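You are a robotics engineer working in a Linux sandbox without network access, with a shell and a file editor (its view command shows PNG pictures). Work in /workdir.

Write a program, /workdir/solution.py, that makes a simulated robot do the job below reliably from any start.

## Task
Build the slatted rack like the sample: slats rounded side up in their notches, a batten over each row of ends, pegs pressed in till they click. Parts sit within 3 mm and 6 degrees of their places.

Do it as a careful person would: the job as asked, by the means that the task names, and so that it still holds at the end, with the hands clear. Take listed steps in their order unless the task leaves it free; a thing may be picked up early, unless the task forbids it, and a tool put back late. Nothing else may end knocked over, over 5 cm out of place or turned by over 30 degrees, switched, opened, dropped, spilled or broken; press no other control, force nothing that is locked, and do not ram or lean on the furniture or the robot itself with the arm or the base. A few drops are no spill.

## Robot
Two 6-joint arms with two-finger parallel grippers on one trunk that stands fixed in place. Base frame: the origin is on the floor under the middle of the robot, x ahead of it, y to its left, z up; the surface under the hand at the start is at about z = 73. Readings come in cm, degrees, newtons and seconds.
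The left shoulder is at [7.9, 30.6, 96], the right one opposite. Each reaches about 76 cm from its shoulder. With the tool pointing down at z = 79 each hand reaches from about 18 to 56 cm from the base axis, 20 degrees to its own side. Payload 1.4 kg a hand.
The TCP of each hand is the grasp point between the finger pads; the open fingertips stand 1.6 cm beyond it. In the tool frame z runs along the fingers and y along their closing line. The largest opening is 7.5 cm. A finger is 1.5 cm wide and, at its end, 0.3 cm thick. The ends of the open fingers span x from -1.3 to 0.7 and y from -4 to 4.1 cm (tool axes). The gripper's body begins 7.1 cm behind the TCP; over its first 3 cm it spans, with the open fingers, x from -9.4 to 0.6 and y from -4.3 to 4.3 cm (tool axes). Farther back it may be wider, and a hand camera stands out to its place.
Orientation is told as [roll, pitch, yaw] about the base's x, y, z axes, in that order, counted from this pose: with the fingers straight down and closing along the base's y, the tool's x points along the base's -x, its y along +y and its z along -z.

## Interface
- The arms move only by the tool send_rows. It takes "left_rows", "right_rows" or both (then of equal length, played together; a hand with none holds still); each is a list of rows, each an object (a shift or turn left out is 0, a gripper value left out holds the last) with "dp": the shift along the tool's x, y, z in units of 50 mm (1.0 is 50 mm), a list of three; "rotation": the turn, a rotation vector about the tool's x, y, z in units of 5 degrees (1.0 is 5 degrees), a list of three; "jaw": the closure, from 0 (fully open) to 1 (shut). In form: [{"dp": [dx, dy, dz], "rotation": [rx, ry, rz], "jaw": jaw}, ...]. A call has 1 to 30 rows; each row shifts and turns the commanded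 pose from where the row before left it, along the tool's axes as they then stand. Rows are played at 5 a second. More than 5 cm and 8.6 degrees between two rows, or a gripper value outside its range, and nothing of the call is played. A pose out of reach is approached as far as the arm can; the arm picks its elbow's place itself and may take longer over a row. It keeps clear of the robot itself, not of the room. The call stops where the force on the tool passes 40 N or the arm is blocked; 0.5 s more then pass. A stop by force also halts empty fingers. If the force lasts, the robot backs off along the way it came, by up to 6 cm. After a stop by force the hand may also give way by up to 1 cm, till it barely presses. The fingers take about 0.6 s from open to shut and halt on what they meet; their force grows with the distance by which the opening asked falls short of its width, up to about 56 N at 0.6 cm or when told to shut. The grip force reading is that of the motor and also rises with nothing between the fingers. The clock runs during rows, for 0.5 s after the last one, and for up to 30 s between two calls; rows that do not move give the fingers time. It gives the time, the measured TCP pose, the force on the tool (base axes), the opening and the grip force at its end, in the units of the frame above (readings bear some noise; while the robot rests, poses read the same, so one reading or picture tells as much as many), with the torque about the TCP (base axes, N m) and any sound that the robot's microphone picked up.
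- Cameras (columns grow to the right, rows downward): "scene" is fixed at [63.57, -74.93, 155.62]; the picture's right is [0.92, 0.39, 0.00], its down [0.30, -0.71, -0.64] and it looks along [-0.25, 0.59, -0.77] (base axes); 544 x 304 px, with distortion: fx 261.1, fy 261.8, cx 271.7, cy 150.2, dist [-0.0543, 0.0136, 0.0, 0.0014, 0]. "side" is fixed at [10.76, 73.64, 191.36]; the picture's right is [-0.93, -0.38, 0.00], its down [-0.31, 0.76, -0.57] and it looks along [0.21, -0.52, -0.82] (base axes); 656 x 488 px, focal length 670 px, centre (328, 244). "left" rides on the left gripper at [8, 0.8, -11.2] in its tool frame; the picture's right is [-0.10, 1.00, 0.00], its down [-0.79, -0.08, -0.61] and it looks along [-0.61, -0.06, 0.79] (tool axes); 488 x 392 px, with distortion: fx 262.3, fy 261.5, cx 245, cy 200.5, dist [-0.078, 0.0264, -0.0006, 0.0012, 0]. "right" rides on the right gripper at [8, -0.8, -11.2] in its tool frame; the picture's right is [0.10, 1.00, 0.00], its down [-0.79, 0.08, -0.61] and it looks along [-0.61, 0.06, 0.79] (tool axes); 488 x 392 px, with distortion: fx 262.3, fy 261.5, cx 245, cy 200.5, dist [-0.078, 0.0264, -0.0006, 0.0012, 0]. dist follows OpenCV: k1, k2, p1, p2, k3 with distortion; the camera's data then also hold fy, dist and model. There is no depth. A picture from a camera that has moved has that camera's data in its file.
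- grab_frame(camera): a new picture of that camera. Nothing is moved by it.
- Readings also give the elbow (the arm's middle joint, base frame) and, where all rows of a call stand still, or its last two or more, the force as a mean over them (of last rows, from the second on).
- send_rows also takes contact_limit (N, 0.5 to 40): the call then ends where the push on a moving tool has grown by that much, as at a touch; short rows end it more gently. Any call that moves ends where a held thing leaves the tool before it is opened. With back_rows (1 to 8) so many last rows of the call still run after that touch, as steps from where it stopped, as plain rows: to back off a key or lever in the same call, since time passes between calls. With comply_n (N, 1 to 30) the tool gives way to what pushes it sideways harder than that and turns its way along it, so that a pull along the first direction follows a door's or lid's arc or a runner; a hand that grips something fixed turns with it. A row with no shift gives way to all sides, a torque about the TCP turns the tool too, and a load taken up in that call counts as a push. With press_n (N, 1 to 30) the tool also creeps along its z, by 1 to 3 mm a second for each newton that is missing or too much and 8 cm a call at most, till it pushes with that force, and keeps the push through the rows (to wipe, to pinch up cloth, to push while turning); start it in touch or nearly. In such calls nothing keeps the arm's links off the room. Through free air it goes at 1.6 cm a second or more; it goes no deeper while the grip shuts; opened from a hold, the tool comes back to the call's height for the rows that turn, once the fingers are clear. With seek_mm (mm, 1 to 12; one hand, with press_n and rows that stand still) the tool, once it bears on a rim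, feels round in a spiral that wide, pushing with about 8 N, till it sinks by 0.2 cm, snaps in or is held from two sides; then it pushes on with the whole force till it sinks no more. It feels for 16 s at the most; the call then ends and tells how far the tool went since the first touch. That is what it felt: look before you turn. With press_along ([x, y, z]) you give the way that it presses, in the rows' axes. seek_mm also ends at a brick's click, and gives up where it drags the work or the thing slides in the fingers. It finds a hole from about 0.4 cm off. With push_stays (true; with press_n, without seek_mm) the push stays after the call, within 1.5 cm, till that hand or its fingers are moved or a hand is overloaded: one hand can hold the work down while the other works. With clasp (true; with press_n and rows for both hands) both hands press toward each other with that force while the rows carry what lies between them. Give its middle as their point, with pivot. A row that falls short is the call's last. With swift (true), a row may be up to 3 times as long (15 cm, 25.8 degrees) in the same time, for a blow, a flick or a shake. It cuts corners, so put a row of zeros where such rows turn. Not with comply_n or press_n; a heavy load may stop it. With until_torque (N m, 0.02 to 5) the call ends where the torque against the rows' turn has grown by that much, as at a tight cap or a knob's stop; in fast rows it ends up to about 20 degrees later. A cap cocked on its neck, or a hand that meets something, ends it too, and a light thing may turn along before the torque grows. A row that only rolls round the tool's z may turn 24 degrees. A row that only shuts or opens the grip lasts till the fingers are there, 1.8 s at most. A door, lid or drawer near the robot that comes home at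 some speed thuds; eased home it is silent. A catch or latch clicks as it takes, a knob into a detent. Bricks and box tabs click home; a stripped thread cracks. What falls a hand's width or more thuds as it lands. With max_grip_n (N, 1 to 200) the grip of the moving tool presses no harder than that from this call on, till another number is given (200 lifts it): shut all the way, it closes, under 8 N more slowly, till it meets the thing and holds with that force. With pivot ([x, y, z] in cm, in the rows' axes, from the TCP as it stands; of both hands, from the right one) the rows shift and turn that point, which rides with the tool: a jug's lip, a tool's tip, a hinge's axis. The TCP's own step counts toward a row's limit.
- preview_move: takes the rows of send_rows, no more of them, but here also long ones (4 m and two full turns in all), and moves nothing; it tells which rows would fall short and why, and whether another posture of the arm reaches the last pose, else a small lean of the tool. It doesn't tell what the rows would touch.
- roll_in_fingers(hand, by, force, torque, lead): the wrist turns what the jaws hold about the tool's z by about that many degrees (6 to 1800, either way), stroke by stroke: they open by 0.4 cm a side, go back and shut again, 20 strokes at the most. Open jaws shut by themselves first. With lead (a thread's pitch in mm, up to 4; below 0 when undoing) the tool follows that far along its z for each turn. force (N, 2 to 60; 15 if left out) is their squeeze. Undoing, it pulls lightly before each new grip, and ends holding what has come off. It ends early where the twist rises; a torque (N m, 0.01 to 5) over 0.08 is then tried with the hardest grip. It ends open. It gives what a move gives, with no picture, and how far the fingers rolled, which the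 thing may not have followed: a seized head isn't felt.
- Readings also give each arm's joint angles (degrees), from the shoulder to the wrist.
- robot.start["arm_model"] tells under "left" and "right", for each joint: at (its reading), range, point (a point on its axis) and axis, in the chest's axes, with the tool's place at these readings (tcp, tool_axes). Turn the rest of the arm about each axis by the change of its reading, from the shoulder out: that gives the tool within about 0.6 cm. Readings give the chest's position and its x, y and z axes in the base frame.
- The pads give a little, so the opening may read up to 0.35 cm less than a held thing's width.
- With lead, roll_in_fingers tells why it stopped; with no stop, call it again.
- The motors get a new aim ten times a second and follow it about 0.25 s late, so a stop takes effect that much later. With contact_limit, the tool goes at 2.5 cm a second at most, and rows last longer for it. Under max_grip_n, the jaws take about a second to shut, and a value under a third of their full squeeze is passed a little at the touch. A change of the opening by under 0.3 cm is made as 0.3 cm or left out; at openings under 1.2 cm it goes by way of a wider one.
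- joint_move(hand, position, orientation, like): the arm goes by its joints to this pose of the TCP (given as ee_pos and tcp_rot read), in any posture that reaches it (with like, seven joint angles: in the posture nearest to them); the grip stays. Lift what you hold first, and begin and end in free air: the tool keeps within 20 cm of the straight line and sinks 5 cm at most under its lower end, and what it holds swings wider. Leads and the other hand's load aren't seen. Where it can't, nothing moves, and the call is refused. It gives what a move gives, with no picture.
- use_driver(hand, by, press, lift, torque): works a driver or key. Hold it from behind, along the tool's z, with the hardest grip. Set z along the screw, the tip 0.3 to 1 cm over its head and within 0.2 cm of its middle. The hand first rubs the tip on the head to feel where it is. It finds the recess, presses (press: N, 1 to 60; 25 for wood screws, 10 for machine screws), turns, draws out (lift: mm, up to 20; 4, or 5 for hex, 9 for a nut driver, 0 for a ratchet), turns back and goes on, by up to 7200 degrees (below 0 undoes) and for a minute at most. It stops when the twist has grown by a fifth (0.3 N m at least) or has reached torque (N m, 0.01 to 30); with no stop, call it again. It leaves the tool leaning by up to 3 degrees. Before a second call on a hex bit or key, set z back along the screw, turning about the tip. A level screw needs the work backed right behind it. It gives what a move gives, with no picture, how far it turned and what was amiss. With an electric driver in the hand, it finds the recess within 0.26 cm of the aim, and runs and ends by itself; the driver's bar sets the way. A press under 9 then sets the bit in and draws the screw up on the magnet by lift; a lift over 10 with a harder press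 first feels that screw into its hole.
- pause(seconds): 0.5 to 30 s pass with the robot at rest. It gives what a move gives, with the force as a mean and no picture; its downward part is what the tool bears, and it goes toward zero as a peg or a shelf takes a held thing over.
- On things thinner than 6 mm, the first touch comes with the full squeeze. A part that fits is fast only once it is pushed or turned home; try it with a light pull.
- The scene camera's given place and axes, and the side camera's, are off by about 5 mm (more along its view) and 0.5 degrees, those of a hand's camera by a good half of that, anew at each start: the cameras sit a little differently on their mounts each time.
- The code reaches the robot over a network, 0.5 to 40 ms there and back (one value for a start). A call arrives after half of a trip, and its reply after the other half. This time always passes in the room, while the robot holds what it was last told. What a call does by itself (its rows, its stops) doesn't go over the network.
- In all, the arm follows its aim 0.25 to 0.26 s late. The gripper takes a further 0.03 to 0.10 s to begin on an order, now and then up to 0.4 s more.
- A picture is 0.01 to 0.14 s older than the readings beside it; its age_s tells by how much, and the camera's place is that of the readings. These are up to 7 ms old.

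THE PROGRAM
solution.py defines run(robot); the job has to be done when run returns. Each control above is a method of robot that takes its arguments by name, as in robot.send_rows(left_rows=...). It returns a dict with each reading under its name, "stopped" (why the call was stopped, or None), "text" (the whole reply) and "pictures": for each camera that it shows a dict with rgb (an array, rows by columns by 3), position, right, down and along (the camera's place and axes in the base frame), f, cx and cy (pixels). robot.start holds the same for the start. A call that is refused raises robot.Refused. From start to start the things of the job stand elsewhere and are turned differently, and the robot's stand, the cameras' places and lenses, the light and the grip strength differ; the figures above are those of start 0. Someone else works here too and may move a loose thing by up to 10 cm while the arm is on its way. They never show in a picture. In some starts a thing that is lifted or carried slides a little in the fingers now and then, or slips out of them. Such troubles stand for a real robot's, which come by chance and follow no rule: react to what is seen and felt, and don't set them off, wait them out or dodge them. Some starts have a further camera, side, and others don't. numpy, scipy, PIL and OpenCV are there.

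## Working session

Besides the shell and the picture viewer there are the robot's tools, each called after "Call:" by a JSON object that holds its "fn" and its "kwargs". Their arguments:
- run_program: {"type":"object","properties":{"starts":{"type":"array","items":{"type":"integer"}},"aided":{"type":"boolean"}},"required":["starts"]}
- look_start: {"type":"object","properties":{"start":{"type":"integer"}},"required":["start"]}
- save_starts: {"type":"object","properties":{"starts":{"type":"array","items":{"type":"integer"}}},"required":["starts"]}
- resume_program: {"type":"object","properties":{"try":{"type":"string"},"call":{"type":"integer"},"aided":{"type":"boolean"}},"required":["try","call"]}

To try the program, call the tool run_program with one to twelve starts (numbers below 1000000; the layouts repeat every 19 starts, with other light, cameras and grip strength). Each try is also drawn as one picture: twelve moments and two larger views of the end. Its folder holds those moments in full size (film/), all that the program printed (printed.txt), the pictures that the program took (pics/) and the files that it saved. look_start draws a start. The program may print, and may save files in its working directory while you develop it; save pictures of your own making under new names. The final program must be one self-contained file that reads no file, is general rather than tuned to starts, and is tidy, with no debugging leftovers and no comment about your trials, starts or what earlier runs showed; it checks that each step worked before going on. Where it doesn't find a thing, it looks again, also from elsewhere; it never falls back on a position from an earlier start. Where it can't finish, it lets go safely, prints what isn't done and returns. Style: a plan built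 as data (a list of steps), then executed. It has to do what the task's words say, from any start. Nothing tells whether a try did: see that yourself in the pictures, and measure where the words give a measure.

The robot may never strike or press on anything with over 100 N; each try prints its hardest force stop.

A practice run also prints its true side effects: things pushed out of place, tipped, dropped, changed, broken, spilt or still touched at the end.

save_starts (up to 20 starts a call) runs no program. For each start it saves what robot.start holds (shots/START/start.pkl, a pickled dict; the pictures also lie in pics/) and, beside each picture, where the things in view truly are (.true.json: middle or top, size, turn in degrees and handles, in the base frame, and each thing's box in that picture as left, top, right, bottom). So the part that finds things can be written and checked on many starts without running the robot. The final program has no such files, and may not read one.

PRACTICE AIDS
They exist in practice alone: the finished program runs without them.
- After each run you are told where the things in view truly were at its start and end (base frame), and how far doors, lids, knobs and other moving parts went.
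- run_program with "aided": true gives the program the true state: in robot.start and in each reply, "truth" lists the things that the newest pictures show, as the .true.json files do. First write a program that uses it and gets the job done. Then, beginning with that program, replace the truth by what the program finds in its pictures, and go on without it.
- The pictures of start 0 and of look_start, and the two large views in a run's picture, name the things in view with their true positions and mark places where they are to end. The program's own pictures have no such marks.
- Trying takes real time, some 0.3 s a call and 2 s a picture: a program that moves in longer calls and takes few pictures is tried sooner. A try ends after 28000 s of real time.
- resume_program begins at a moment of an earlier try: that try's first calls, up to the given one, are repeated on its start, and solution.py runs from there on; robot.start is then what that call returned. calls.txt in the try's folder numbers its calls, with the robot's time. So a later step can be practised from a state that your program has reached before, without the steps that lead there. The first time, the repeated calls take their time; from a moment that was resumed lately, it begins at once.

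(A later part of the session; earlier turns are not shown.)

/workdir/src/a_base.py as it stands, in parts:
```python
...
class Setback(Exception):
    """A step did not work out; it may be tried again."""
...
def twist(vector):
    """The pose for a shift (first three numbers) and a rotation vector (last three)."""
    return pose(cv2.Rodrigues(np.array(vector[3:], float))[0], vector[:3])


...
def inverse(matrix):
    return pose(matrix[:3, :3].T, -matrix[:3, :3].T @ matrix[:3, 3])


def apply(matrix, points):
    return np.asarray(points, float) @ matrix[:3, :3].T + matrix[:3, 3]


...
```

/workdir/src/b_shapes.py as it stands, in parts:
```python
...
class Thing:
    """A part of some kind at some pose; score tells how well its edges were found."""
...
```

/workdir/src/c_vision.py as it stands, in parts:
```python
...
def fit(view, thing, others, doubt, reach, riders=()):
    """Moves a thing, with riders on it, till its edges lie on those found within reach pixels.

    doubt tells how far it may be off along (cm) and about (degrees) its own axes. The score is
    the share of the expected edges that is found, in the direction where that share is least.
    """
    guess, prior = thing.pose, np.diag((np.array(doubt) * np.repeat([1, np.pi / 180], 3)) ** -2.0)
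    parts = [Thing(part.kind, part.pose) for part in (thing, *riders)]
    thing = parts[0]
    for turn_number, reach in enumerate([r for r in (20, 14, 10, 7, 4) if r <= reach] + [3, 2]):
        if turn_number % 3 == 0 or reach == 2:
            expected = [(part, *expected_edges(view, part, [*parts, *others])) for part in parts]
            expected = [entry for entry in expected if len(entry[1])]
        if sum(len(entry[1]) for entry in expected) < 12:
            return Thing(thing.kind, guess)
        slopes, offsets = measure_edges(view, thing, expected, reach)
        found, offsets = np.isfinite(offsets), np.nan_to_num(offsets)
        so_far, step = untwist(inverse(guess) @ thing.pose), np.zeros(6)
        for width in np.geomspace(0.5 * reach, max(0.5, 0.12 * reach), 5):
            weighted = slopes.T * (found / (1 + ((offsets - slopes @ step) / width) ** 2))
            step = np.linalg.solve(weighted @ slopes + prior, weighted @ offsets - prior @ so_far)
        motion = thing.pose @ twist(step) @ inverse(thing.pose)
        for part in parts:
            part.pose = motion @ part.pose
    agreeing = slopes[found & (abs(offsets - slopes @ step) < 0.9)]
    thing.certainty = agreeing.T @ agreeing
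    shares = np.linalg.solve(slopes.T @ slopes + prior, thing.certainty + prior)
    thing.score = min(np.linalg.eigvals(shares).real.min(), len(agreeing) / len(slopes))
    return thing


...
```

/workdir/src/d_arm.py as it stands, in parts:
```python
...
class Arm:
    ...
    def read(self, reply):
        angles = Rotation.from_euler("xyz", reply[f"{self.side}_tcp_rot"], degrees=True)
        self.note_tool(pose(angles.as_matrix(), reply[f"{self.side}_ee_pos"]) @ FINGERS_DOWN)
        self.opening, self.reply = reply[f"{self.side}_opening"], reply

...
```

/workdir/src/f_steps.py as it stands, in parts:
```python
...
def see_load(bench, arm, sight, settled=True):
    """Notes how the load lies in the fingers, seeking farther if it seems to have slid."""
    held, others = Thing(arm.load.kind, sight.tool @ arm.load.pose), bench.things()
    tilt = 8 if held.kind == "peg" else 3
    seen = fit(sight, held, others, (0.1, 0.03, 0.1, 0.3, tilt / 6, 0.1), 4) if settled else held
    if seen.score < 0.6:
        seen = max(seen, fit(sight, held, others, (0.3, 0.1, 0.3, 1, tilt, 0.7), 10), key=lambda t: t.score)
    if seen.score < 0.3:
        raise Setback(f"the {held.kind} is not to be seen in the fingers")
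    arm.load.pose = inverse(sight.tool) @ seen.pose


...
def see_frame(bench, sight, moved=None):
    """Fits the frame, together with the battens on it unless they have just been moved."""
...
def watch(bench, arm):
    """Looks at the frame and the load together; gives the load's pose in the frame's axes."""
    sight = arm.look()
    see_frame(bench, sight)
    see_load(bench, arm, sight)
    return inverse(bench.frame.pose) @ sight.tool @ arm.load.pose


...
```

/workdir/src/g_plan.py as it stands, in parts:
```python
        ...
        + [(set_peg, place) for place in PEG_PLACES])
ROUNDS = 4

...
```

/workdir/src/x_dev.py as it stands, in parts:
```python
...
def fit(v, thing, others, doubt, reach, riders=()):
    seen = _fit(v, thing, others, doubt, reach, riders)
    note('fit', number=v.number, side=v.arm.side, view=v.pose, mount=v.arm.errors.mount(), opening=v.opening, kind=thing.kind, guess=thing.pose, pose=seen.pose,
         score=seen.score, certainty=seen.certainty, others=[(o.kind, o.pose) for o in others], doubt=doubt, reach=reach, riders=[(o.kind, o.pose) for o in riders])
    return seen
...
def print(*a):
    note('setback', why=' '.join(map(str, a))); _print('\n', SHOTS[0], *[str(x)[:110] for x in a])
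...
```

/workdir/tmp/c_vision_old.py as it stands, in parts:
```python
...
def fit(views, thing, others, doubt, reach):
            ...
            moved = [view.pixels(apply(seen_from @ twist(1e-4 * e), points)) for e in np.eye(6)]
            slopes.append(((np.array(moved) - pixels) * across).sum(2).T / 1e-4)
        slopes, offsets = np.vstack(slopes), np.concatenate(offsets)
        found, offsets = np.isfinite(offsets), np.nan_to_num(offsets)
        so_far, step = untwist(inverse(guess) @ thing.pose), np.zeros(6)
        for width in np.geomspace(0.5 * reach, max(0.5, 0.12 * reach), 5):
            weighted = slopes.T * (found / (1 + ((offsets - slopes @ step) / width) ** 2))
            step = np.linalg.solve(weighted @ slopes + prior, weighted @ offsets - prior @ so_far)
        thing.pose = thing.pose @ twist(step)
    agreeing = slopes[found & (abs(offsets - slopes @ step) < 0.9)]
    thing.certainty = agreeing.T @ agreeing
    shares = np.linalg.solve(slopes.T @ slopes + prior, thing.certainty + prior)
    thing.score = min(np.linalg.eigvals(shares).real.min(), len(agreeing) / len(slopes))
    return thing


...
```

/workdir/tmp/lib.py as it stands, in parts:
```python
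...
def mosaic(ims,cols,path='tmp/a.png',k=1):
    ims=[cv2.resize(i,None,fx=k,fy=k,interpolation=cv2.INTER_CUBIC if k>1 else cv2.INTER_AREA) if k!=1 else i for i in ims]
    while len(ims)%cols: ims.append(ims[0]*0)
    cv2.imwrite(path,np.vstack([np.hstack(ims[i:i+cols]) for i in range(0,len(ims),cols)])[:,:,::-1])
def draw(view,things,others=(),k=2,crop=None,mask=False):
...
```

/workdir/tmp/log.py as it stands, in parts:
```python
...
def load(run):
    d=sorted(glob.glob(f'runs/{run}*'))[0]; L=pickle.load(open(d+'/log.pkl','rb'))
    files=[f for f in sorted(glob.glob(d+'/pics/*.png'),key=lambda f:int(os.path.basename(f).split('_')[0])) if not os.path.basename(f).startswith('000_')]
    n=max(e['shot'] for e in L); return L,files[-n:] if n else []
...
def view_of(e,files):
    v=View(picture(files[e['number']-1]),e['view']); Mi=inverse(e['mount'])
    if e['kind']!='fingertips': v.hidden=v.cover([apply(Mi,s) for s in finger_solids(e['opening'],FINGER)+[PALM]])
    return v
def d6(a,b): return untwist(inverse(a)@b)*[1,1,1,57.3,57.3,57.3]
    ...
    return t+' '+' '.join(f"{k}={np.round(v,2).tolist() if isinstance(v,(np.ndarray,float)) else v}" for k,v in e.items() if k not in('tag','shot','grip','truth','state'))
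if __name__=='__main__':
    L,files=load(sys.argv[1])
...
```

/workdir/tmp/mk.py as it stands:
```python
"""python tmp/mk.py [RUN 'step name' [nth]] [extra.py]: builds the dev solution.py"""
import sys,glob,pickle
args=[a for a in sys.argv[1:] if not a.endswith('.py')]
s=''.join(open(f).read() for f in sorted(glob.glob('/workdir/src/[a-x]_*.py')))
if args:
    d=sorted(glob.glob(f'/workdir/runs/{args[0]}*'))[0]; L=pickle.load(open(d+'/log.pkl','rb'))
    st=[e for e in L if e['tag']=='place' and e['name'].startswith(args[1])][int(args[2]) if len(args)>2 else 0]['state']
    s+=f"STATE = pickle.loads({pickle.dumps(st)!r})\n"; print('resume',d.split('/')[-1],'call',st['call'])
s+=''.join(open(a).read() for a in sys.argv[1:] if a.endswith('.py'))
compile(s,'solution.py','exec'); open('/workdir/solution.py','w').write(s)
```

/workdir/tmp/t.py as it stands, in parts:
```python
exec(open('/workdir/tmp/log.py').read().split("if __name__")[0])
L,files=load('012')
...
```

View /workdir/tmp/a.png

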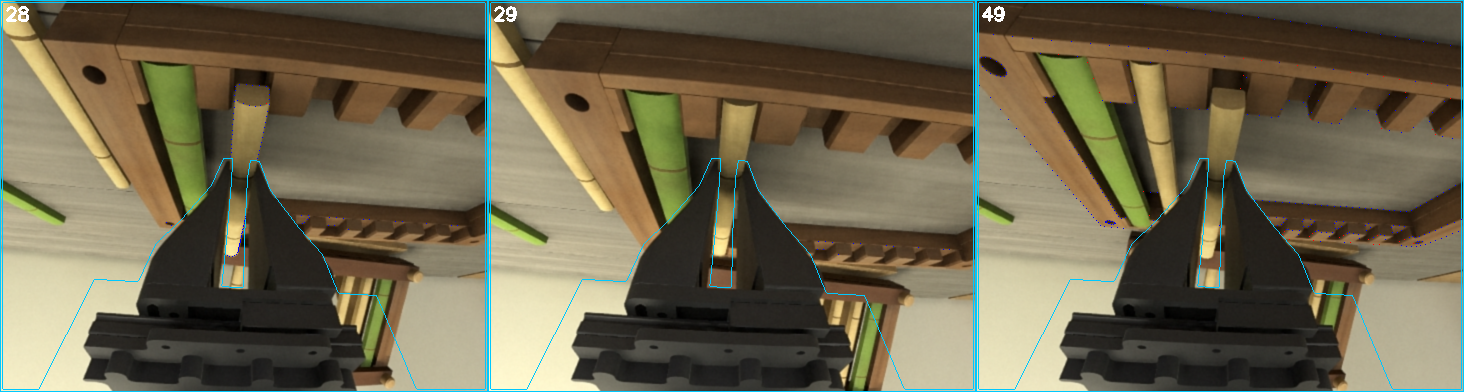

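```bash
cd /workdir && python - <<'E'
s=open('src/c_vision.py').read()
s=s.replace('''    thing = parts[0]
''','''    thing, seats = parts[0], [inverse(guess) @ rider.pose for rider in riders]
''').replace('''        motion = thing.pose @ twist(step) @ inverse(thing.pose)
        for part in parts:
            part.pose = motion @ part.pose
''','''        thing.pose = thing.pose @ twist(step)
        for rider, seat in zip(parts[1:], seats):
            rider.pose = thing.pose @ seat
''')
open('src/c_vision.py','w').write(s)
exec(open('/workdir/tmp/log.py').read().split("if __name__")[0])
L,files=load('015')
print([(e['number'],float('%.1g'%abs(e['pose'][:3,:3].T@e['pose'][:3,:3]-np.eye(3)).max())) for e in L if e['tag']=='fit' and e['kind']=='frame' and 16<e['number']<30])
E
python tmp/mk.py
```

```text
[(20, 2e-14), (21, 4e-12), (22, 1e-09), (23, 2e-07), (27, 6e-05), (28, 0.01), (29, 0.01)]
```

Call:
{"fn": "run_program", "kwargs": {"starts": [0], "aided": true}}

```text
start 0: the program ran to its end; ended at 735 s after 444 calls; force stops 0; side effects: none; picture: runs/016_start0/film.png
truly, at the start (base frame, cm): notched rack frame middle [50.8, -6.6, 74.5], turned -88.0 degrees; wide green slat middle [51.6, 21.9, 73.6], turned -88.0 degrees; narrow pale slat middle [45.5, 35.6, 73.6], turned -96.0 degrees; narrow pale slat middle [33.8, 22.1, 73.6], turned -41.0 degrees; narrow pale slat middle [54.7, 30.7, 73.6], turned -87.0 degrees; wide green slat middle [60.2, -40.8, 73.6], turned 99.0 degrees; narrow pale slat middle [52.8, 15.2, 73.6], turned -84.0 degrees; narrow pale slat middle [47.3, -27.0, 73.6], turned -89.0 degrees; narrow pale slat middle [57.1, -31.0, 73.6], turned -92.0 degrees; wide green slat middle [46.0, -50.6, 73.6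], turned 100.0 degrees; dark batten middle [31.0, -5.0, 73.5], turned -90.0 degrees; dark batten middle [35.4, -5.4, 73.5], turned -89.0 degrees; wooden peg middle [44.2, -43.2, 73.9], turned -57.0 degrees; wooden peg middle [26.2, -9.4, 73.9], turned 102.0 degrees; wooden peg middle [25.9, -20.8, 73.7], turned 167.0 degrees; wooden peg middle [41.1, -35.1, 73.7], turned 52.0 degrees
truly, at the end (base frame, cm): notched rack frame middle [50.7, -6.6, 74.5], turned -88.0 degrees; wide green slat middle [50.3, 6.7, 75.4], turned -88.0 degrees; narrow pale slat middle [50.4, 3.4, 75.4], turned -88.0 degrees; narrow pale slat middle [50.7, -3.3, 75.4], turned -88.0 degrees; narrow pale slat middle [50.6, 0.0, 75.4], turned -88.0 degrees; wide green slat middle [50.8, -6.6, 75.4], turned 92.0 degrees; narrow pale slat middle [50.9, -10.0, 75.4], turned -88.0 degrees; narrow pale slat middle [51.1, -13.4, 75.4], turned -88.0 degrees; narrow pale slat middle [51.2, -16.7, 75.4], turned -88.0 degrees; wide green slat middle [51.3, -20.0, 75.4], turned 92.0 degrees; dark batten middle [42.2, -6.9, 76.6], turned -88.0 degrees; dark batten middle [59.1, -6.3, 76.6], turned -88.0 degrees; wooden peg middle [45.8, -42.5, 73.7], turned -53.0 degrees; wooden peg middle [26.2, -9.4, 73.9], turned 102.0 degrees; wooden peg middle [25.9, -20.8, 73.7], turned 167.0 degrees; wooden peg middle [41.1, -35.1, 73.7], turned 52.0 degrees
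[stock 16: 15+0] 23 31 39 
 40 Setback: the pale slat is not where it was
[stock 48: 12+3] 56 63 70 77 85 92 109 115 
 118 Setback: the peg is not to be seen in the fingers
[stock 126: 4+11] 
 129 Setback: the peg is not to be seen in the fingers
[stock 137: 4+11] 
 140 Setback: the peg is not to be seen in the fingers

 140 Not done: far right peg, far left peg, near right peg, near left peg
```

```bash
cd /workdir && python tmp/log.py 016 list 16 115 peck push batten | cut -c1-150;  python tmp/log.py 016 list 115 118 fit send fetch| cut -c1-170; python tmp/log.py 016 show 109 115 116 117 118 129 k=1 cols=3
```

```text
22 peck miss=[[-0.01, -0.04, 0.24], [-0.01, -0.03, 0.12]]
30 peck miss=[[-0.01, -0.03, 0.22], [-0.01, -0.03, 0.08]]
38 peck miss=[[0.01, -0.03, 0.25], [0.01, -0.05, 0.19]]
55 peck miss=[[-0.1, -0.02, 0.26], [-0.1, -0.02, 0.16]]
62 peck miss=[[-0.03, -0.0, 0.22], [-0.04, -0.02, 0.12]]
69 peck miss=[[-0.0, -0.01, 0.23], [-0.0, -0.01, 0.11]]
76 peck miss=[[-0.03, 0.01, 0.26], [-0.03, -0.02, 0.19]]
84 peck miss=[[-0.08, 0.0, 0.38], [-0.08, -0.0, 0.24]]
91 peck miss=[[0.05, 0.0, 0.29], [0.05, 0.02, 0.14]]
99 batten miss=[[-2.95, 0.07, -0.0], [-2.98, 0.07, -0.0]]
99 push side=left cost=1.5 yaw=0 lean=30 point=[4.43, 11.6, 3.55] way=[1.0, 0.0, 0.0] length=2.55
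101 batten miss=[[-3.52, 0.15, 0.01], [-0.06, -0.03, 0.01]]
101 push side=right cost=1.0 yaw=0 lean=20 point=[4.36, -11.6, 3.56] way=[1.0, 0.0, 0.0] length=2.19
103 batten miss=[[-1.26, 0.04, 0.02], [-0.71, 0.03, 0.02]]
103 push side=right cost=1.0 yaw=0 lean=20 point=[6.22, -11.6, 3.57] way=[1.0, 0.0, 0.0] length=1.08
105 batten miss=[[-0.08, 0.05, 0.01], [-1.16, 0.03, 0.01]]
105 push side=left cost=1.5 yaw=0 lean=30 point=[6.4, 11.6, 3.56] way=[1.0, 0.0, 0.0] length=0.99
107 batten miss=[[-0.32, 0.05, 0.01], [-0.13, 0.05, 0.02]]
107 push side=right cost=1.0 yaw=0 lean=20 point=[7.11, -11.6, 3.56] way=[1.0, 0.0, 0.0] length=0.27
109 batten miss=[[-0.24, 0.05, 0.01], [-0.16, 0.05, 0.01]]
115 batten miss=[[0.1, 0.02, -0.0], [0.08, 0.02, 0.0]]
115 fit frame 0.88 d[-0.09  0.05 -0.17 -0.71 -0.23  0.19] at [50.6  -6.39 73.03]
115 fit batten 0.96 d[-0.02  0.09  0.   -0.01  0.    0.03] at [42.11 -6.67 76.11]
115 fit frame 0.87 d[-0.    0.01 -0.   -0.04  0.   -0.02] at [50.6  -6.38 73.03]
115 fit batten 0.96 d[ 0.    0.    0.   -0.01  0.    0.01] at [42.11 -6.66 76.11]
115 fetch side=right cost=7.0 along=0 lean=30
115 send right 17 t594.9 [ 42.4  -40.79  79.34] o3.1 F[3.4, -0.4, -0.5] 
116 fit peg 0.69 d[ 0.49  0.   -0.14  0.03 -1.63 -2.16] at [ 43.08 -41.92  73.92]
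116 send right 3 t596.3 [ 42.37 -41.21  77.01] o3.1 F[-0.8, -0.3, -0.5] 
117 fit peg 0.83 d[ 0.08  0.05  0.   -0.   -0.62  0.64] at [ 43.16 -41.96  73.92]
117 send right 8 t598.5 [ 42.61 -41.34  75.18] o3.1 F[-0.9, 0.5, 0.3] 
117 send right 3 t599.6 [ 42.92 -41.48  75.27] o3.1 F[-0.9, -0.1, -0.4] 
117 send right 4 t601.0 [ 42.84 -41.37  74.75] o3.11 F[-2.1, 0.7, 2.8] 
117 send right 3 t602.2 [ 42.71 -41.43  74.74] o1.66 F[-2.1, 0.5, 3.0] 
117 send right 8 t604.4 [ 42.67 -41.41  79.11] o1.66 F[-0.1, 0.7, -1.4] 
118 fit peg 0.29 d[-0.15  0.03 -0.04 -0.01 -1.37  0.08] at [ 42.91 -41.82  78.26]
118 send right 5 t606.0 [ 42.55 -41.32  82.07] o1.66 F[0.5, -0.9, -2.0] 
118 send right 24 t611.4 [ 43.44 -42.01  79.42] o1.66 F[1.2, 0.5, 1.1] 
118 send right 7 t613.5 [ 43.32 -41.94  75.53] o1.66 F[-2.0, 0.0, 1.2] 
118 send right 4 t614.9 [ 43.37 -42.04  74.97] o1.66 F[-1.2, 0.4, 1.9] 
118 send right 3 t616.2 [ 43.32 -42.01  74.89] o3.14 F[-0.7, 0.1, 1.9] 
118 send right 8 t618.3 [ 43.35 -41.98  79.3 ] o3.14 F[-0.1, 0.6, -0.8] 
118 send right 13 t621.5 [ 28.04 -35.85  99.97] o3.14 F[-0.6, -0.8, -0.6] 
118 send left 2 t622.4 [27.81 35.89 99.83] o0.0 F[-0.9, -1.2, 0.0] 
118 send right 3 t623.5 [ 26.01 -40.17 100.18] o0.0 F[2.3, -0.5, 0.9] 
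```

View /workdir/tmp/a.png

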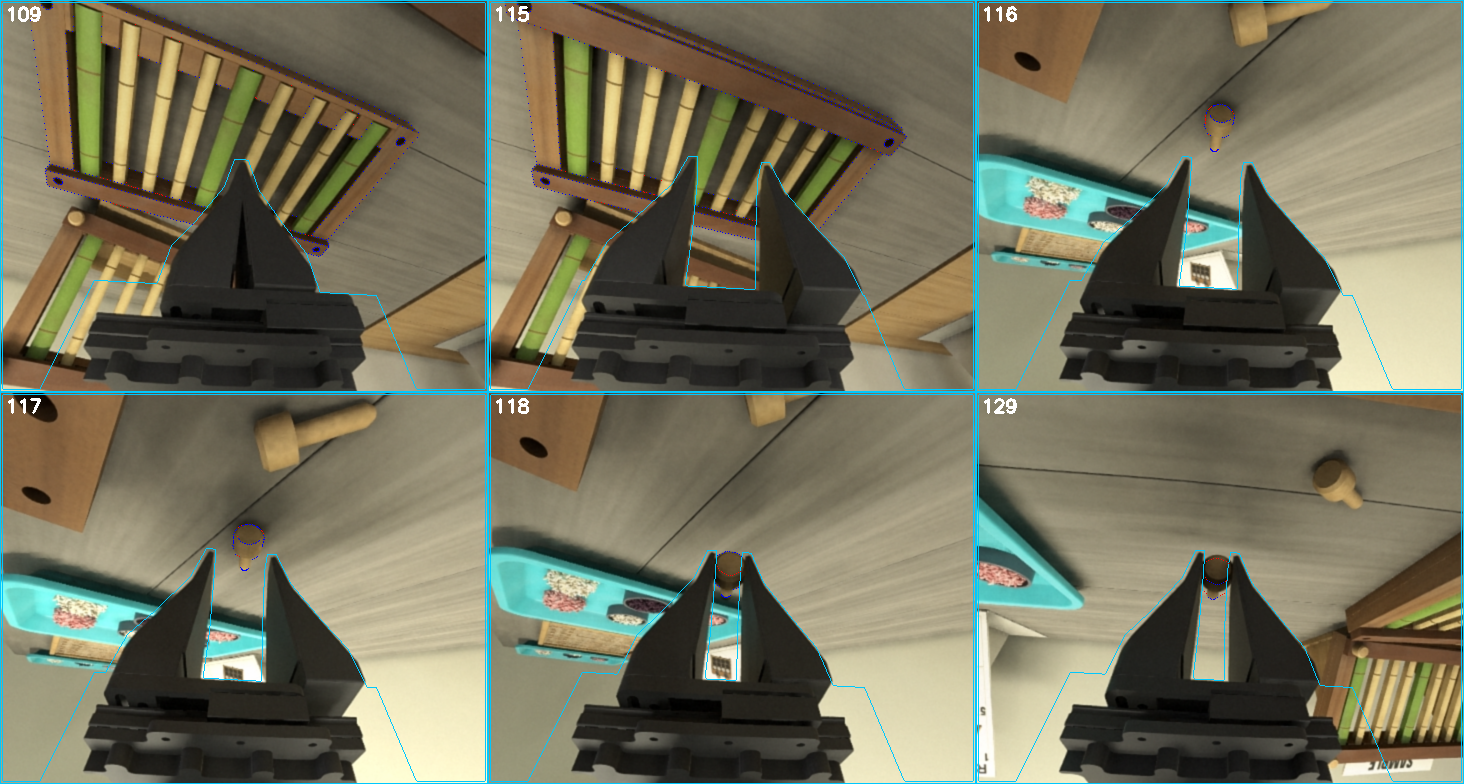

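```bash
cd /workdir && python - <<'E'
s=open('src/f_steps.py').read()
s=s.replace('''    if seen.score < 0.3:
        raise Setback(f"the {held.kind} is not to be seen in the fingers")
    arm.load.pose = inverse(sight.tool) @ seen.pose
''','''    if seen.score > 0.3:
        arm.load.pose = inverse(sight.tool) @ seen.pose
    return seen.score > 0.3
''').replace('''    see_frame(bench, sight)
    see_load(bench, arm, sight)
''','''    see_frame(bench, sight)
    if not see_load(bench, arm, sight):
        raise Setback(f"the {arm.load.kind} is not to be seen in the fingers")
''').replace('''seeking farther if it seems to have slid."""''','''seeking farther if it seems to have slid.

    Tells whether it was seen.
    """''')
open('src/f_steps.py','w').write(s)
s=open('src/g_plan.py').read(); s=s.replace('ROUNDS = 4','ROUNDS = 8'); open('src/g_plan.py','w').write(s)
E
echo "ROUNDS = 1" > tmp/r1.py; python tmp/mk.py 016 "far right peg" tmp/r1.py
```

```text
resume 016_start0 call 355
```

Call:
{"fn": "resume_program", "kwargs": {"try": "016_start0", "call": 355, "aided": true}}

```text
start 0: the program ran to its end; ended at 780 s after 96 calls; force stops 0; side effects: none; picture: runs/017_start0/film.png
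truly, at the start (base frame, cm): notched rack frame middle [50.8, -6.6, 74.5], turned -88.0 degrees; wide green slat middle [51.6, 21.9, 73.6], turned -88.0 degrees; narrow pale slat middle [45.5, 35.6, 73.6], turned -96.0 degrees; narrow pale slat middle [33.8, 22.1, 73.6], turned -41.0 degrees; narrow pale slat middle [54.7, 30.7, 73.6], turned -87.0 degrees; wide green slat middle [60.2, -40.8, 73.6], turned 99.0 degrees; narrow pale slat middle [52.8, 15.2, 73.6], turned -84.0 degrees; narrow pale slat middle [47.3, -27.0, 73.6], turned -89.0 degrees; narrow pale slat middle [57.1, -31.0, 73.6], turned -92.0 degrees; wide green slat middle [46.0, -50.6, 73.6], turned 100.0 degrees; dark batten middle [31.0, -5.0, 73.5], turned -90.0 degrees; dark batten middle [35.4, -5.4, 73.5], turned -89.0 degrees; wooden peg middle [44.2, -43.2, 73.9], turned -57.0 degrees; wooden peg middle [26.2, -9.4, 73.9], turned 102.0 degrees; wooden peg middle [25.9, -20.8, 73.7], turned 167.0 degrees; wooden peg middle [41.1, -35.1, 73.7], turned 52.0 degrees
truly, at the end (base frame, cm): notched rack frame middle [50.7, -6.6, 74.5], turned -88.0 degrees; wide green slat middle [50.3, 6.7, 75.4], turned -88.0 degrees; narrow pale slat middle [50.4, 3.4, 75.4], turned -88.0 degrees; narrow pale slat middle [50.7, -3.3, 75.4], turned -88.0 degrees; narrow pale slat middle [50.6, 0.0, 75.4], turned -88.0 degrees; wide green slat middle [50.8, -6.6, 75.4], turned 92.0 degrees; narrow pale slat middle [50.9, -10.0, 75.4], turned -88.0 degrees; narrow pale slat middle [51.1, -13.4, 75.4], turned -88.0 degrees; narrow pale slat middle [51.2, -16.7, 75.4], turned -88.0 degrees; wide green slat middle [51.3, -20.0, 75.4], turned 92.0 degrees; dark batten middle [42.2, -6.9, 76.6], turned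 -88.0 degrees; dark batten middle [59.3, -6.1, 76.6], turned -86.0 degrees; wooden peg middle [61.7, -30.1, 73.7], turned 57.0 degrees; wooden peg middle [26.2, -9.4, 73.9], turned 102.0 degrees; wooden peg middle [25.9, -20.8, 73.7], turned 167.0 degrees; wooden peg middle [41.1, -35.1, 73.7], turned 52.0 degrees
[stock 8: 4+11] 
 28 Setback: the peg does not go into its hole

 28 Not done: far right peg, far left peg, near right peg, near left peg
```

```bash
cd /workdir; python tmp/log.py 017 list 8 28 fetch relay seat steer tip batten setback | cut -c1-170; python tmp/log.py 017 list 12 19 fit send | cut -c1-140
```

```text
8 fetch side=right cost=7.0 along=0 lean=30
11 seat yaw=-102.98 q=[-10.42, 76.54, 53.71, 45.81, 30.03, 92.37]
12 batten miss=[[-0.22, 0.08, 0.0], [-0.18, 0.08, -0.03]]
13 steer miss=[[0.16, -0.11, 1.7]]
14 steer miss=[[-0.01, -0.17, 0.12]]
15 steer miss=[[-0.08, 0.08, -0.07]]
16 tip at=[-0.17, 0.04, -0.18]
17 batten miss=[[-0.41, 0.21, -0.01], [-0.14, 0.21, -0.04]]
18 steer miss=[[0.42, -0.02, 2.03]]
19 steer miss=[[-0.06, -0.16, 0.11]]
20 steer miss=[[-0.04, -0.17, 0.09]]
21 tip at=[-0.33, 0.19, -0.46]
22 tip at=[-0.31, 0.07, -1.19]
23 batten miss=[[-0.1, 0.22, -0.01], [-0.2, 0.22, -0.04]]
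24 steer miss=[[0.05, 0.0, 1.84]]
25 steer miss=[[-0.22, -0.05, 0.14]]
26 steer miss=[[-0.15, -0.03, 0.15]]
27 tip at=[-0.0, 0.03, -0.32]
28 tip at=[0.08, -0.0, -0.94]
28 setback why=Setback: the peg does not go into its hole
28 setback why=Not done: far right peg, far left peg, near right peg, near left peg
12 fit frame 0.79 d[ 0.    0.09 -0.07  0.45 -0.14  0.34] at [50.58 -6.36 72.99]
12 fit batten 0.86 d[ 0.1   0.03 -0.01  0.01 -0.   -0.03] at [58.97 -5.98 76.  ]
12 fit frame 0.90 d[ 0.   -0.01  0.    0.06 -0.04  0.02] at [50.59 -6.36 72.99]
12 fit batten 0.86 d[-0.    0.   -0.01  0.01  0.    0.04] at [58.97 -5.98 76.  ]
12 send right 30 t652.9 [ 53.2  -12.18  83.42] o1.66 F[-5.5, -0.4, -0.6] 
12 send right 23 t658.0 [ 59.61 -23.41  83.29] o1.66 F[3.0, -1.2, -0.7] 
13 fit frame 0.63 d[ 0.14 -0.15  0.08 -0.98  1.03 -0.46] at [50.74 -6.5  73.07]
13 fit peg 0.85 d[ 0.02 -0.    0.01  0.    0.86 -0.01] at [ 59.8  -22.59  82.77]
13 send right 8 t660.5 [ 59.47 -23.14  81.77] o1.66 F[-1.5, -0.2, 0.3] 
13 send right 3 t661.7 [ 59.59 -23.2   81.55] o1.66 F[-2.2, 0.5, 1.0] 
14 fit frame 0.62 d[-0.09  0.11 -0.12 -0.02  0.53  0.36] at [50.64 -6.4  72.95]
14 fit peg 0.91 d[-0.    0.    0.01  0.   -0.3   0.  ] at [ 59.77 -22.42  81.01]
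14 send right 2 t663.0 [ 59.61 -23.12  81.79] o1.66 F[-3.8, 1.2, 0.7] 
14 send right 2 t663.9 [ 59.66 -22.96  81.44] o1.66 F[-1.6, 0.3, 0.6] 
14 send right 3 t665.0 [ 59.61 -23.11  81.32] o1.66 F[-4.2, 2.2, 1.7] 
15 fit frame 0.60 d[ 0.04 -0.11  0.02  0.05  0.3  -0.15] at [50.68 -6.51 72.97]
15 fit peg 0.83 d[ 0.    0.   -0.    0.    0.19  0.  ] at [ 59.75 -22.31  80.78]
15 send right 5 t667.0 [ 59.8 -23.2  80.7] o1.66 F[1.0, 0.1, 0.2] 
16 fit frame 0.60 d[ 0.02 -0.04 -0.06 -0.1   0.3   0.22] at [50.71 -6.54 72.92]
16 fit peg 1.00 d[-0.   -0.   -0.   -0.    0.05 -0.  ] at [ 59.95 -22.43  80.2 ]
16 send right 14 t670.7 [ 59.45 -23.    81.5 ] o1.66 F[1.0, -0.6, -1.0] 
16 send right 30 t677.5 [50.33 -9.36 83.99] o1.66 F[1.3, 0.6, 0.8] 
16 send right 23 t682.7 [44.23 -6.73 89.25] o1.66 F[3.2, 1.3, 0.5] 
17 fit frame 0.79 d[-0.03  0.16  0.16  0.65 -2.05 -0.06] at [50.68 -6.38 73.08]
17 fit batten 0.86 d[ 0.12  0.06 -0.    0.01 -0.01 -0.48] at [59.   -5.88 76.07]
17 fit frame 0.84 d[ 0.02 -0.02 -0.    0.2  -0.19  0.04] at [50.7  -6.41 73.08]
17 fit batten 0.85 d[ 0.01  0.01 -0.    0.01  0.    0.09] at [59.   -5.9  76.09]
17 send right 30 t690.0 [ 53.67 -12.07  84.11] o1.66 F[0.2, 0.1, 0.4] 
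17 send right 23 t695.1 [ 59.64 -23.16  83.68] o1.66 F[0.0, -0.1, 0.3] 
18 fit frame 0.54 d[ 0.05 -0.1   0.04 -0.65  0.71 -0.5 ] at [50.75 -6.51 73.12]
18 fit peg 0.76 d[ 0.   -0.   -0.01  0.    0.27 -0.  ] at [ 59.83 -22.35  83.18]
18 send right 9 t697.8 [ 59.26 -23.02  81.8 ] o1.66 F[-0.2, 0.2, 0.6] 
18 send right 2 t698.8 [ 59.13 -23.15  81.69] o1.66 F[-1.2, 0.5, 0.6] 
18 send right 3 t699.9 [ 59.09 -23.01  81.64] o1.66 F[-0.7, 0.1, 0.2] 
18 send right 5 t701.4 [ 59.36 -23.24  81.66] o1.66 F[-0.9, 0.4, -1.1] 
19 fit frame 0.56 d[ 0.   -0.02 -0.07 -0.13  0.67  0.18] at [50.75 -6.54 73.04]
19 fit peg 0.86 d[ 0.    0.    0.01  0.   -0.36 -0.  ] at [ 59.53 -22.45  81.13]
19 send right 5 t703.2 [ 59.36 -23.06  81.58] o1.66 F[-5.0, 2.3, 1.1] 
```

```bash
cd /workdir && python tmp/log.py 017 show 13 14 15 16 17 18 k=1 cols=3
```

```text
(no output)
```

View /workdir/tmp/a.png

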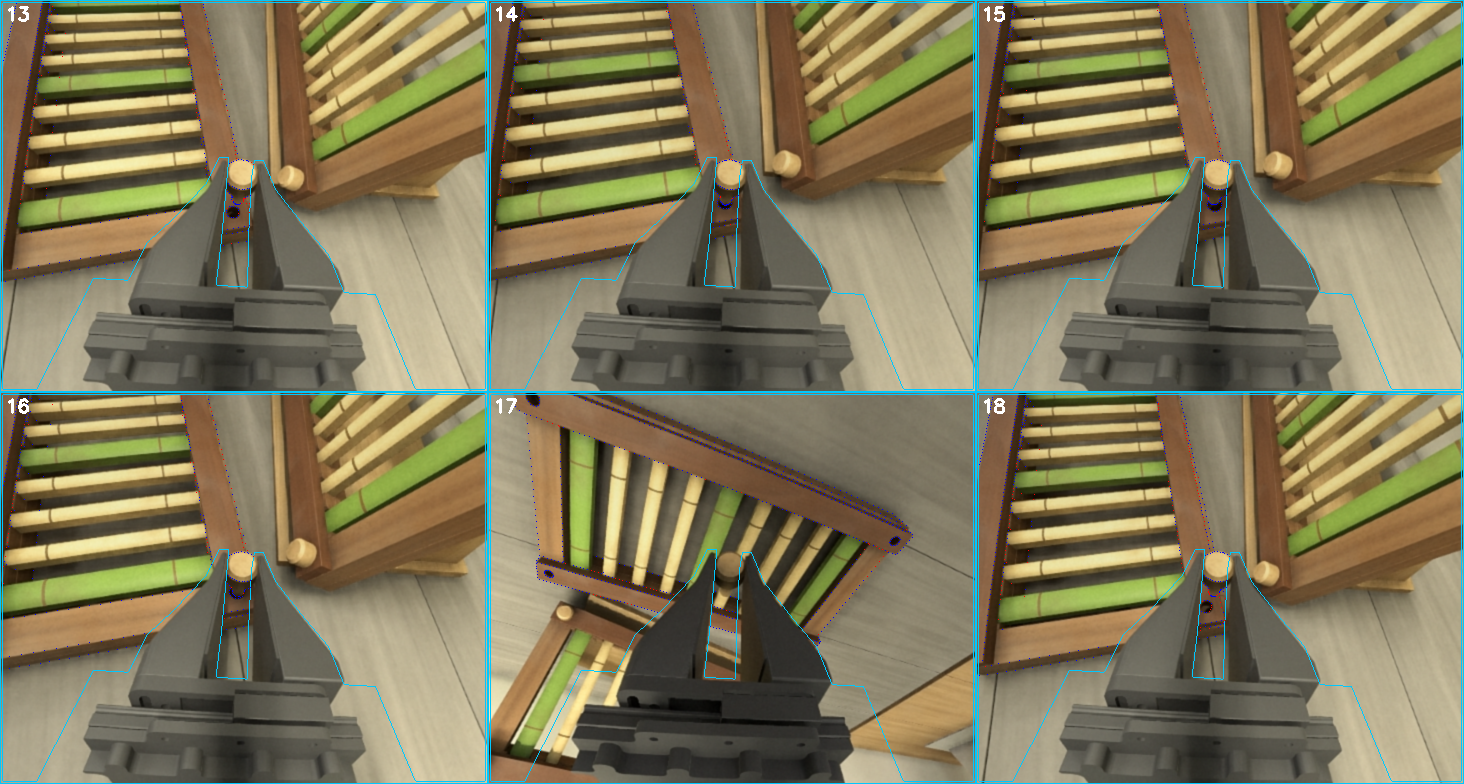

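```bash
cd /workdir && python tmp/log.py 017 show 13 15 16 18 20 21 22 24 26 27 28 k=4 cols=6 "crop=(205,145,270,255)"; python tmp/log.py 017 list 20 28 send | cut -c1-110 | head -24
```

```text
20 send right 2 t704.4 [ 59.3  -22.96  81.35] o1.66 F[-3.5, 1.0, -0.4] 
20 send right 2 t705.3 [ 59.41 -22.98  81.42] o1.66 F[-5.4, 2.1, 1.6] 
20 send right 5 t706.8 [ 59.48 -22.91  80.57] o1.66 F[-0.1, -0.2, 0.6] 
21 send right 4 t708.4 [ 59.78 -23.14  80.29] o1.66 F[-2.7, 1.0, 1.2] 
21 send right 7 t710.4 [ 59.91 -23.04  79.79] o1.66 F[-6.8, 1.2, 4.6] 
22 send right 18 t714.8 [ 60.21 -22.71  82.42] o1.66 F[3.4, -2.0, -1.0] 
22 send right 30 t721.8 [50.56 -9.16 84.36] o1.66 F[-1.1, -1.0, -1.4] 
22 send right 23 t726.9 [44.47 -6.57 89.43] o1.66 F[1.0, 0.3, -1.2] 
23 send right 30 t734.2 [ 53.66 -12.09  83.94] o1.66 F[1.4, -0.4, 0.3] 
23 send right 23 t739.3 [ 59.62 -23.12  83.44] o1.66 F[-4.0, 0.9, 2.0] 
24 send right 8 t741.8 [ 59.42 -22.91  81.63] o1.66 F[1.0, -0.8, 0.0] 
24 send right 2 t742.7 [ 59.51 -23.09  81.61] o1.66 F[-3.7, 2.2, 1.0] 
25 send right 3 t744.1 [ 59.61 -22.97  81.57] o1.66 F[-4.7, 1.1, 1.8] 
26 send right 2 t745.3 [ 59.7  -22.89  81.3 ] o1.66 F[-4.2, 1.4, 1.1] 
26 send right 6 t747.0 [ 60.01 -23.12  80.53] o1.66 F[-4.4, 1.3, 1.6] 
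27 send right 4 t748.6 [ 60.07 -23.15  80.23] o1.66 F[-4.7, 1.4, -0.2] 
27 send right 7 t750.5 [ 60.41 -23.25  79.92] o1.66 F[-4.5, 0.8, 3.4] 
28 send right 20 t755.4 [ 60.51 -22.88  82.42] o1.66 F[-1.1, 0.5, -0.9] 
28 send right 30 t762.5 [ 57.99 -23.75  82.13] o1.66 F[3.4, -1.1, -0.1] 
28 send right 25 t768.0 [ 59.35 -30.13  79.37] o1.66 F[-0.7, 0.0, 0.6] 
28 send right 7 t770.0 [ 59.34 -30.06  75.39] o1.66 F[0.0, 0.3, 0.7] 
28 send right 3 t771.1 [ 59.15 -30.08  74.53] o1.66 F[-1.9, -0.8, 0.4] 
28 send right 3 t772.4 [ 59.41 -30.08  74.6 ] o3.14 F[0.7, -0.8, 0.5] 
28 send right 9 t774.7 [ 59.52 -30.14  79.04] o3.14 F[-0.9, 0.4, -1.6] 
```

View /workdir/tmp/a.png

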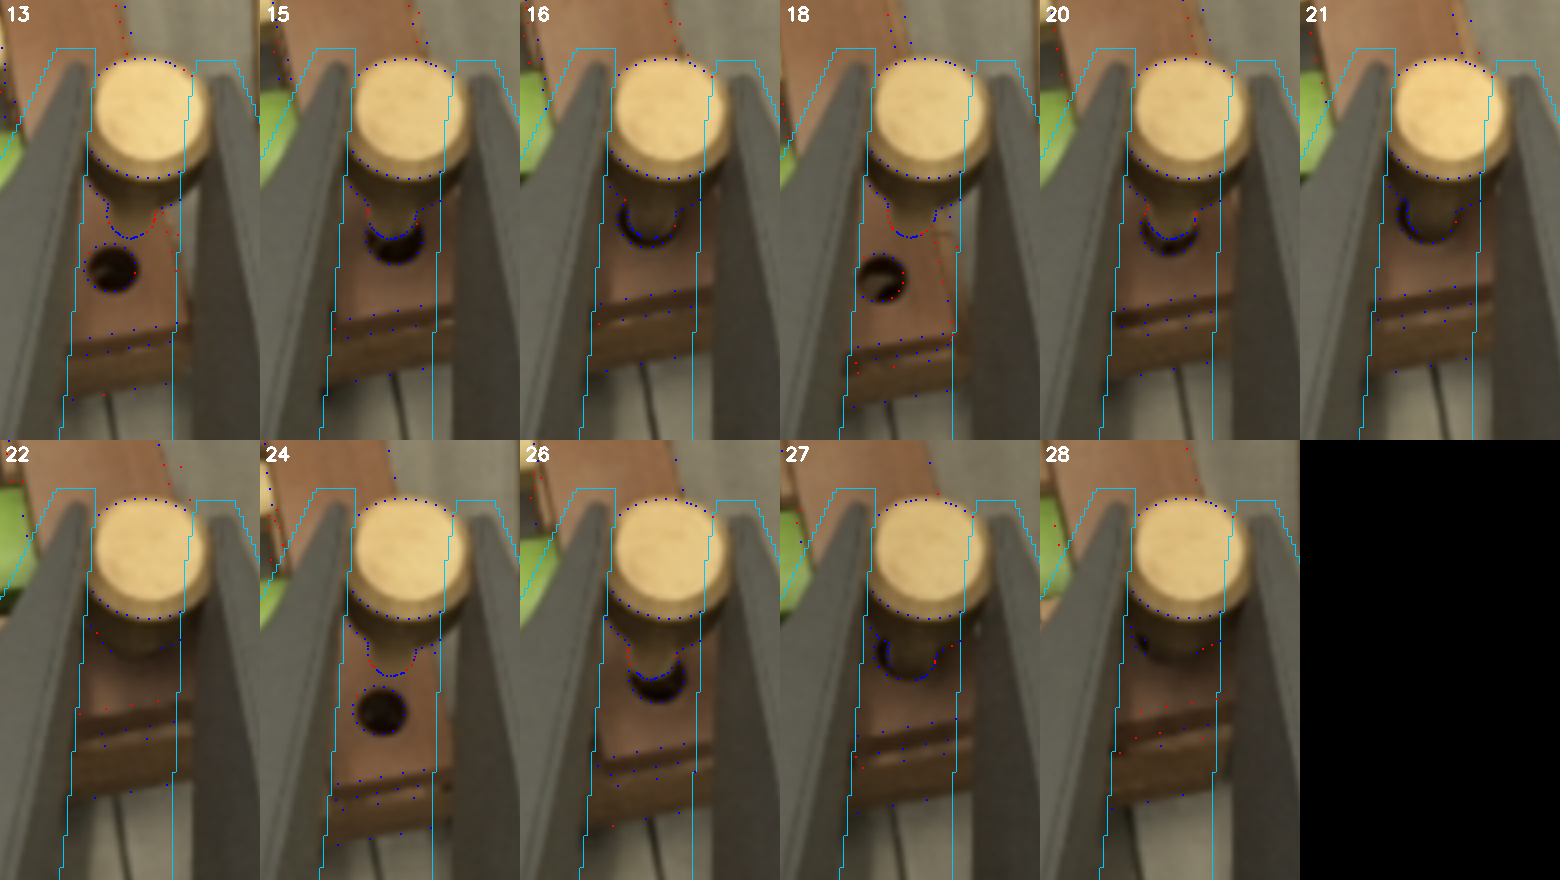

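```bash
cd /workdir && python - <<'E'
exec(open('/workdir/tmp/log.py').read().split("if __name__")[0])
L,files=load('017')
last=None
for e in L:
    if e['tag']=='send': last=e
    if e['tag']=='reach' and 12<=e['shot']<=27 and e['pace']<.2:
        print(e['shot'],'T' if e['touching'] else ' ','want',np.degrees(e['goal']-e['q0']),'lack',np.degrees(e['goal']-e['q']),'aim-q',np.degrees(last['aim']-e['q']))
print(np.degrees([e for e in L if e['tag']=='reach'][-8]['lead']))
E
```

```text
13   want [ 0.41  1.17  0.39 -1.33  1.82  1.42] lack [-0.07  0.05 -0.09  0.03  0.51  0.04] aim-q [ 0.19  0.55  0.26 -0.44  0.62  0.45]
13   want [-0.07  0.05 -0.09  0.03  0.51  0.04] lack [-0.04 -0.16 -0.06  0.57  0.29 -0.51] aim-q [-0.12  0.23 -0.71  0.93  0.71 -0.21]
14   want [ 0.15  1.22 -2.34  2.26  0.04 -0.83] lack [ 0.06  0.33  0.11 -0.41  0.15  0.27] aim-q [ 0.3   0.76 -0.58  0.53  0.58 -0.26]
14   want [ 0.06  0.33  0.11 -0.41  0.15  0.27] lack [-0.14  0.15 -0.32  0.76  0.04 -0.21] aim-q [ 0.17  0.78 -0.01  0.4   0.72  0.03]
14   want [-0.14  0.15 -0.32  0.76  0.04 -0.21] lack [ 0.12 -0.32  0.46 -0.38 -0.06 -0.09] aim-q [-0.21  0.4  -0.25  0.48  0.47 -0.51]
15 T want [-0.03  1.69 -1.08 -0.43  0.1  -0.23] lack [ 0.05 -0.14  1.2  -0.87  0.17  0.28] aim-q [-0.24  0.39  0.76 -1.    0.84 -0.2 ]
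16 T want [ 0.17 -1.19 -1.15  3.17  0.3  -0.14] lack [-0.17 -0.24 -0.87  0.45 -0.21  0.46] aim-q [ 0.11  0.29 -1.31  1.08  0.46 -0.02]
18   want [ 0.07  1.    2.45 -3.44  0.71  1.06] lack [-0.12  0.2  -0.25  0.39  0.12 -0.11] aim-q [-0.04  0.81  0.08  0.17  0.7   0.12]
18   want [-0.12  0.2  -0.25  0.39  0.12 -0.11] lack [ 0.1   0.05  0.04 -0.52 -0.17  0.31] aim-q [-0.3   0.78 -0.36  0.02  0.48 -0.08]
18   want [ 0.1   0.05  0.04 -0.52 -0.17  0.31] lack [-0.1  -0.08 -0.02 -0.43  0.12  0.17] aim-q [ 0.04  0.59  0.06 -0.57 -0.4   0.43]
18   want [-0.1  -0.08 -0.02 -0.43  0.12  0.17] lack [ 0.16 -0.17  0.34  0.02 -0.09 -0.29] aim-q [-0.24 -0.95  0.16 -0.38  0.49  0.07]
19   want [ 0.2   1.33 -2.38  2.14 -0.25 -0.63] lack [-0.09  0.5  -0.95  0.98 -0.08 -0.28] aim-q [ 0.14  1.16 -1.16  1.09 -0.56 -0.52]
20   want [ 0.1   0.98 -1.67  1.44 -0.25 -0.36] lack [-0.01  0.1  -0.48  0.36 -0.18 -0.31] aim-q [ 0.19  1.06 -1.03  0.81 -0.71 -0.72]
20   want [-0.01  0.1  -0.48  0.36 -0.18 -0.31] lack [-0.   -0.24  0.4  -0.19 -0.18  0.08] aim-q [ 0.17  0.78 -0.44  0.47 -0.81 -0.52]
20 T want [-0.01  1.22  0.07 -1.3  -0.18  0.05] lack [-0.09  0.06  0.14  0.4   0.13 -0.01] aim-q [ 0.08  0.94  0.26  0.24 -0.61 -0.03]
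21   want [-0.12  2.36 -4.76  3.76  0.4  -0.5 ] lack [ 0.16  0.28 -0.92  1.01  0.28 -0.12] aim-q [-0.15  1.16 -1.53  1.56  0.68 -0.67]
21 T want [ 0.14  2.38 -1.63 -0.34  0.28 -0.16] lack [ 0.01  0.09  1.54 -2.03  0.91  0.96] aim-q [ 0.3   1.14  0.59 -2.02  1.47  0.34]
22 T want [ 0.49 -2.61 -1.77  5.49  1.86  0.23] lack [-0.09 -0.09  0.48  0.32  0.21 -0.12] aim-q [ 0.2  -0.78 -0.47  1.21  0.77 -0.13]
24   want [ 0.17  1.67  0.36 -2.14  0.97  1.09] lack [-0.18  0.17 -0.51  0.12  0.07  0.2 ] aim-q [ 0.09  0.87 -0.26 -0.04  0.58  0.4 ]
24   want [-0.18  0.17 -0.51  0.12  0.07  0.2 ] lack [ 0.1   0.04 -0.25 -0.07  0.06 -0.29] aim-q [-0.24  0.84 -0.94  0.51  0.61  0.02]
25   want [ 0.06  1.42 -2.28  1.27 -0.48 -0.46] lack [-0.08  0.27 -0.38  0.15  0.07  0.1 ] aim-q [-0.05  1.1  -1.22  0.69 -0.58 -0.33]
26   want [ 0.04  1.17 -2.05  1.42 -0.09 -0.22] lack [-0.11 -0.27  0.12  0.09  0.16  0.18] aim-q [ 0.02  0.72 -0.94  0.72 -0.45 -0.19]
26 T want [-0.12  1.18 -0.2  -1.01  0.16  0.15] lack [ 0.15 -0.23  0.94 -0.08  0.04 -0.32] aim-q [-0.21  0.59 -0.05 -0.12  0.7  -0.1 ]
27   want [-0.05  2.61 -4.41  3.9  -0.31 -1.22] lack [ 0.    0.61 -1.07  1.03 -0.12 -0.78] aim-q [-0.36  1.44 -2.07  1.71 -0.63 -1.04]
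27 T want [-0.03  2.7  -1.81 -0.28 -0.12 -0.84] lack [ 0.16  0.05  1.75 -1.    1.7   0.48] aim-q [-0.24  1.22  0.41 -0.87  1.12 -0.12]
[[-0.34 -0.84 -1.34  0.13 -0.58 -0.6 ]
 [ 0.06  1.17 -0.38  1.03  0.62  0.05]]
```

```bash
cd /workdir && python - <<'E'
exec(open('/workdir/tmp/log.py').read().split("if __name__")[0])
L,files=load('017')
for n in (13,18,24):
  e=[e for e in L if e['tag']=='fit' and e['number']==n and e['kind']=='frame'][0]
  v=view_of(e,files); t=Thing('frame',e['guess']); others=[Thing(*o) for o in e['others']]; riders=[Thing(*o) for o in e['riders']]
  H=(8.6,-16.32,4.1)
  for d,r in (((.4,.4,.25,.5,.5,1),10),((1,1,1,2,2,2),10),((1,1,1,2,2,2),20)):
    s=fit(v,t,others,d,r,riders); print(n,r,round(s.score,2),d6(t.pose,s.pose),apply(s.pose,H)-apply(t.pose,H))
  if n==13: ims=[draw(v,[Thing('frame',p)]+[Thing(o.kind,p@inverse(t.pose)@o.pose) for o in riders],others,2,(0,0,330,300)) for p in (e['pose'],s.pose)]
mosaic(ims,2)
E
```

```text
13 10 0.63 [ 0.14 -0.15  0.08 -0.98  1.03 -0.46] [ 0.09 -0.14  0.2 ]
13 10 0.62 [ 0.12 -0.15  0.03 -1.08  1.65 -0.4 ] [ 0.13 -0.13  0.09]
13 20 0.63 [ 0.12 -0.15  0.03 -1.09  1.65 -0.39] [ 0.13 -0.13  0.09]
18 10 0.54 [ 0.05 -0.1   0.04 -0.65  0.71 -0.5 ] [-0.04 -0.13  0.12]
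18 10 0.63 [ 0.02 -0.11 -0.01 -0.79  1.36 -0.41] [ 0.01 -0.12  0.01]
18 20 0.65 [ 0.03 -0.11 -0.   -0.77  1.27 -0.43] [ 0.   -0.12  0.02]
24 10 0.7 [ 0.03 -0.12  0.05 -0.63  0.86 -0.37] [-0.01 -0.13  0.1 ]
24 10 0.68 [ 0.01 -0.13  0.02 -0.72  1.46 -0.32] [ 0.03 -0.12  0.  ]
24 20 0.69 [ 0.01 -0.13  0.01 -0.72  1.47 -0.31] [ 0.03 -0.12 -0.  ]
```

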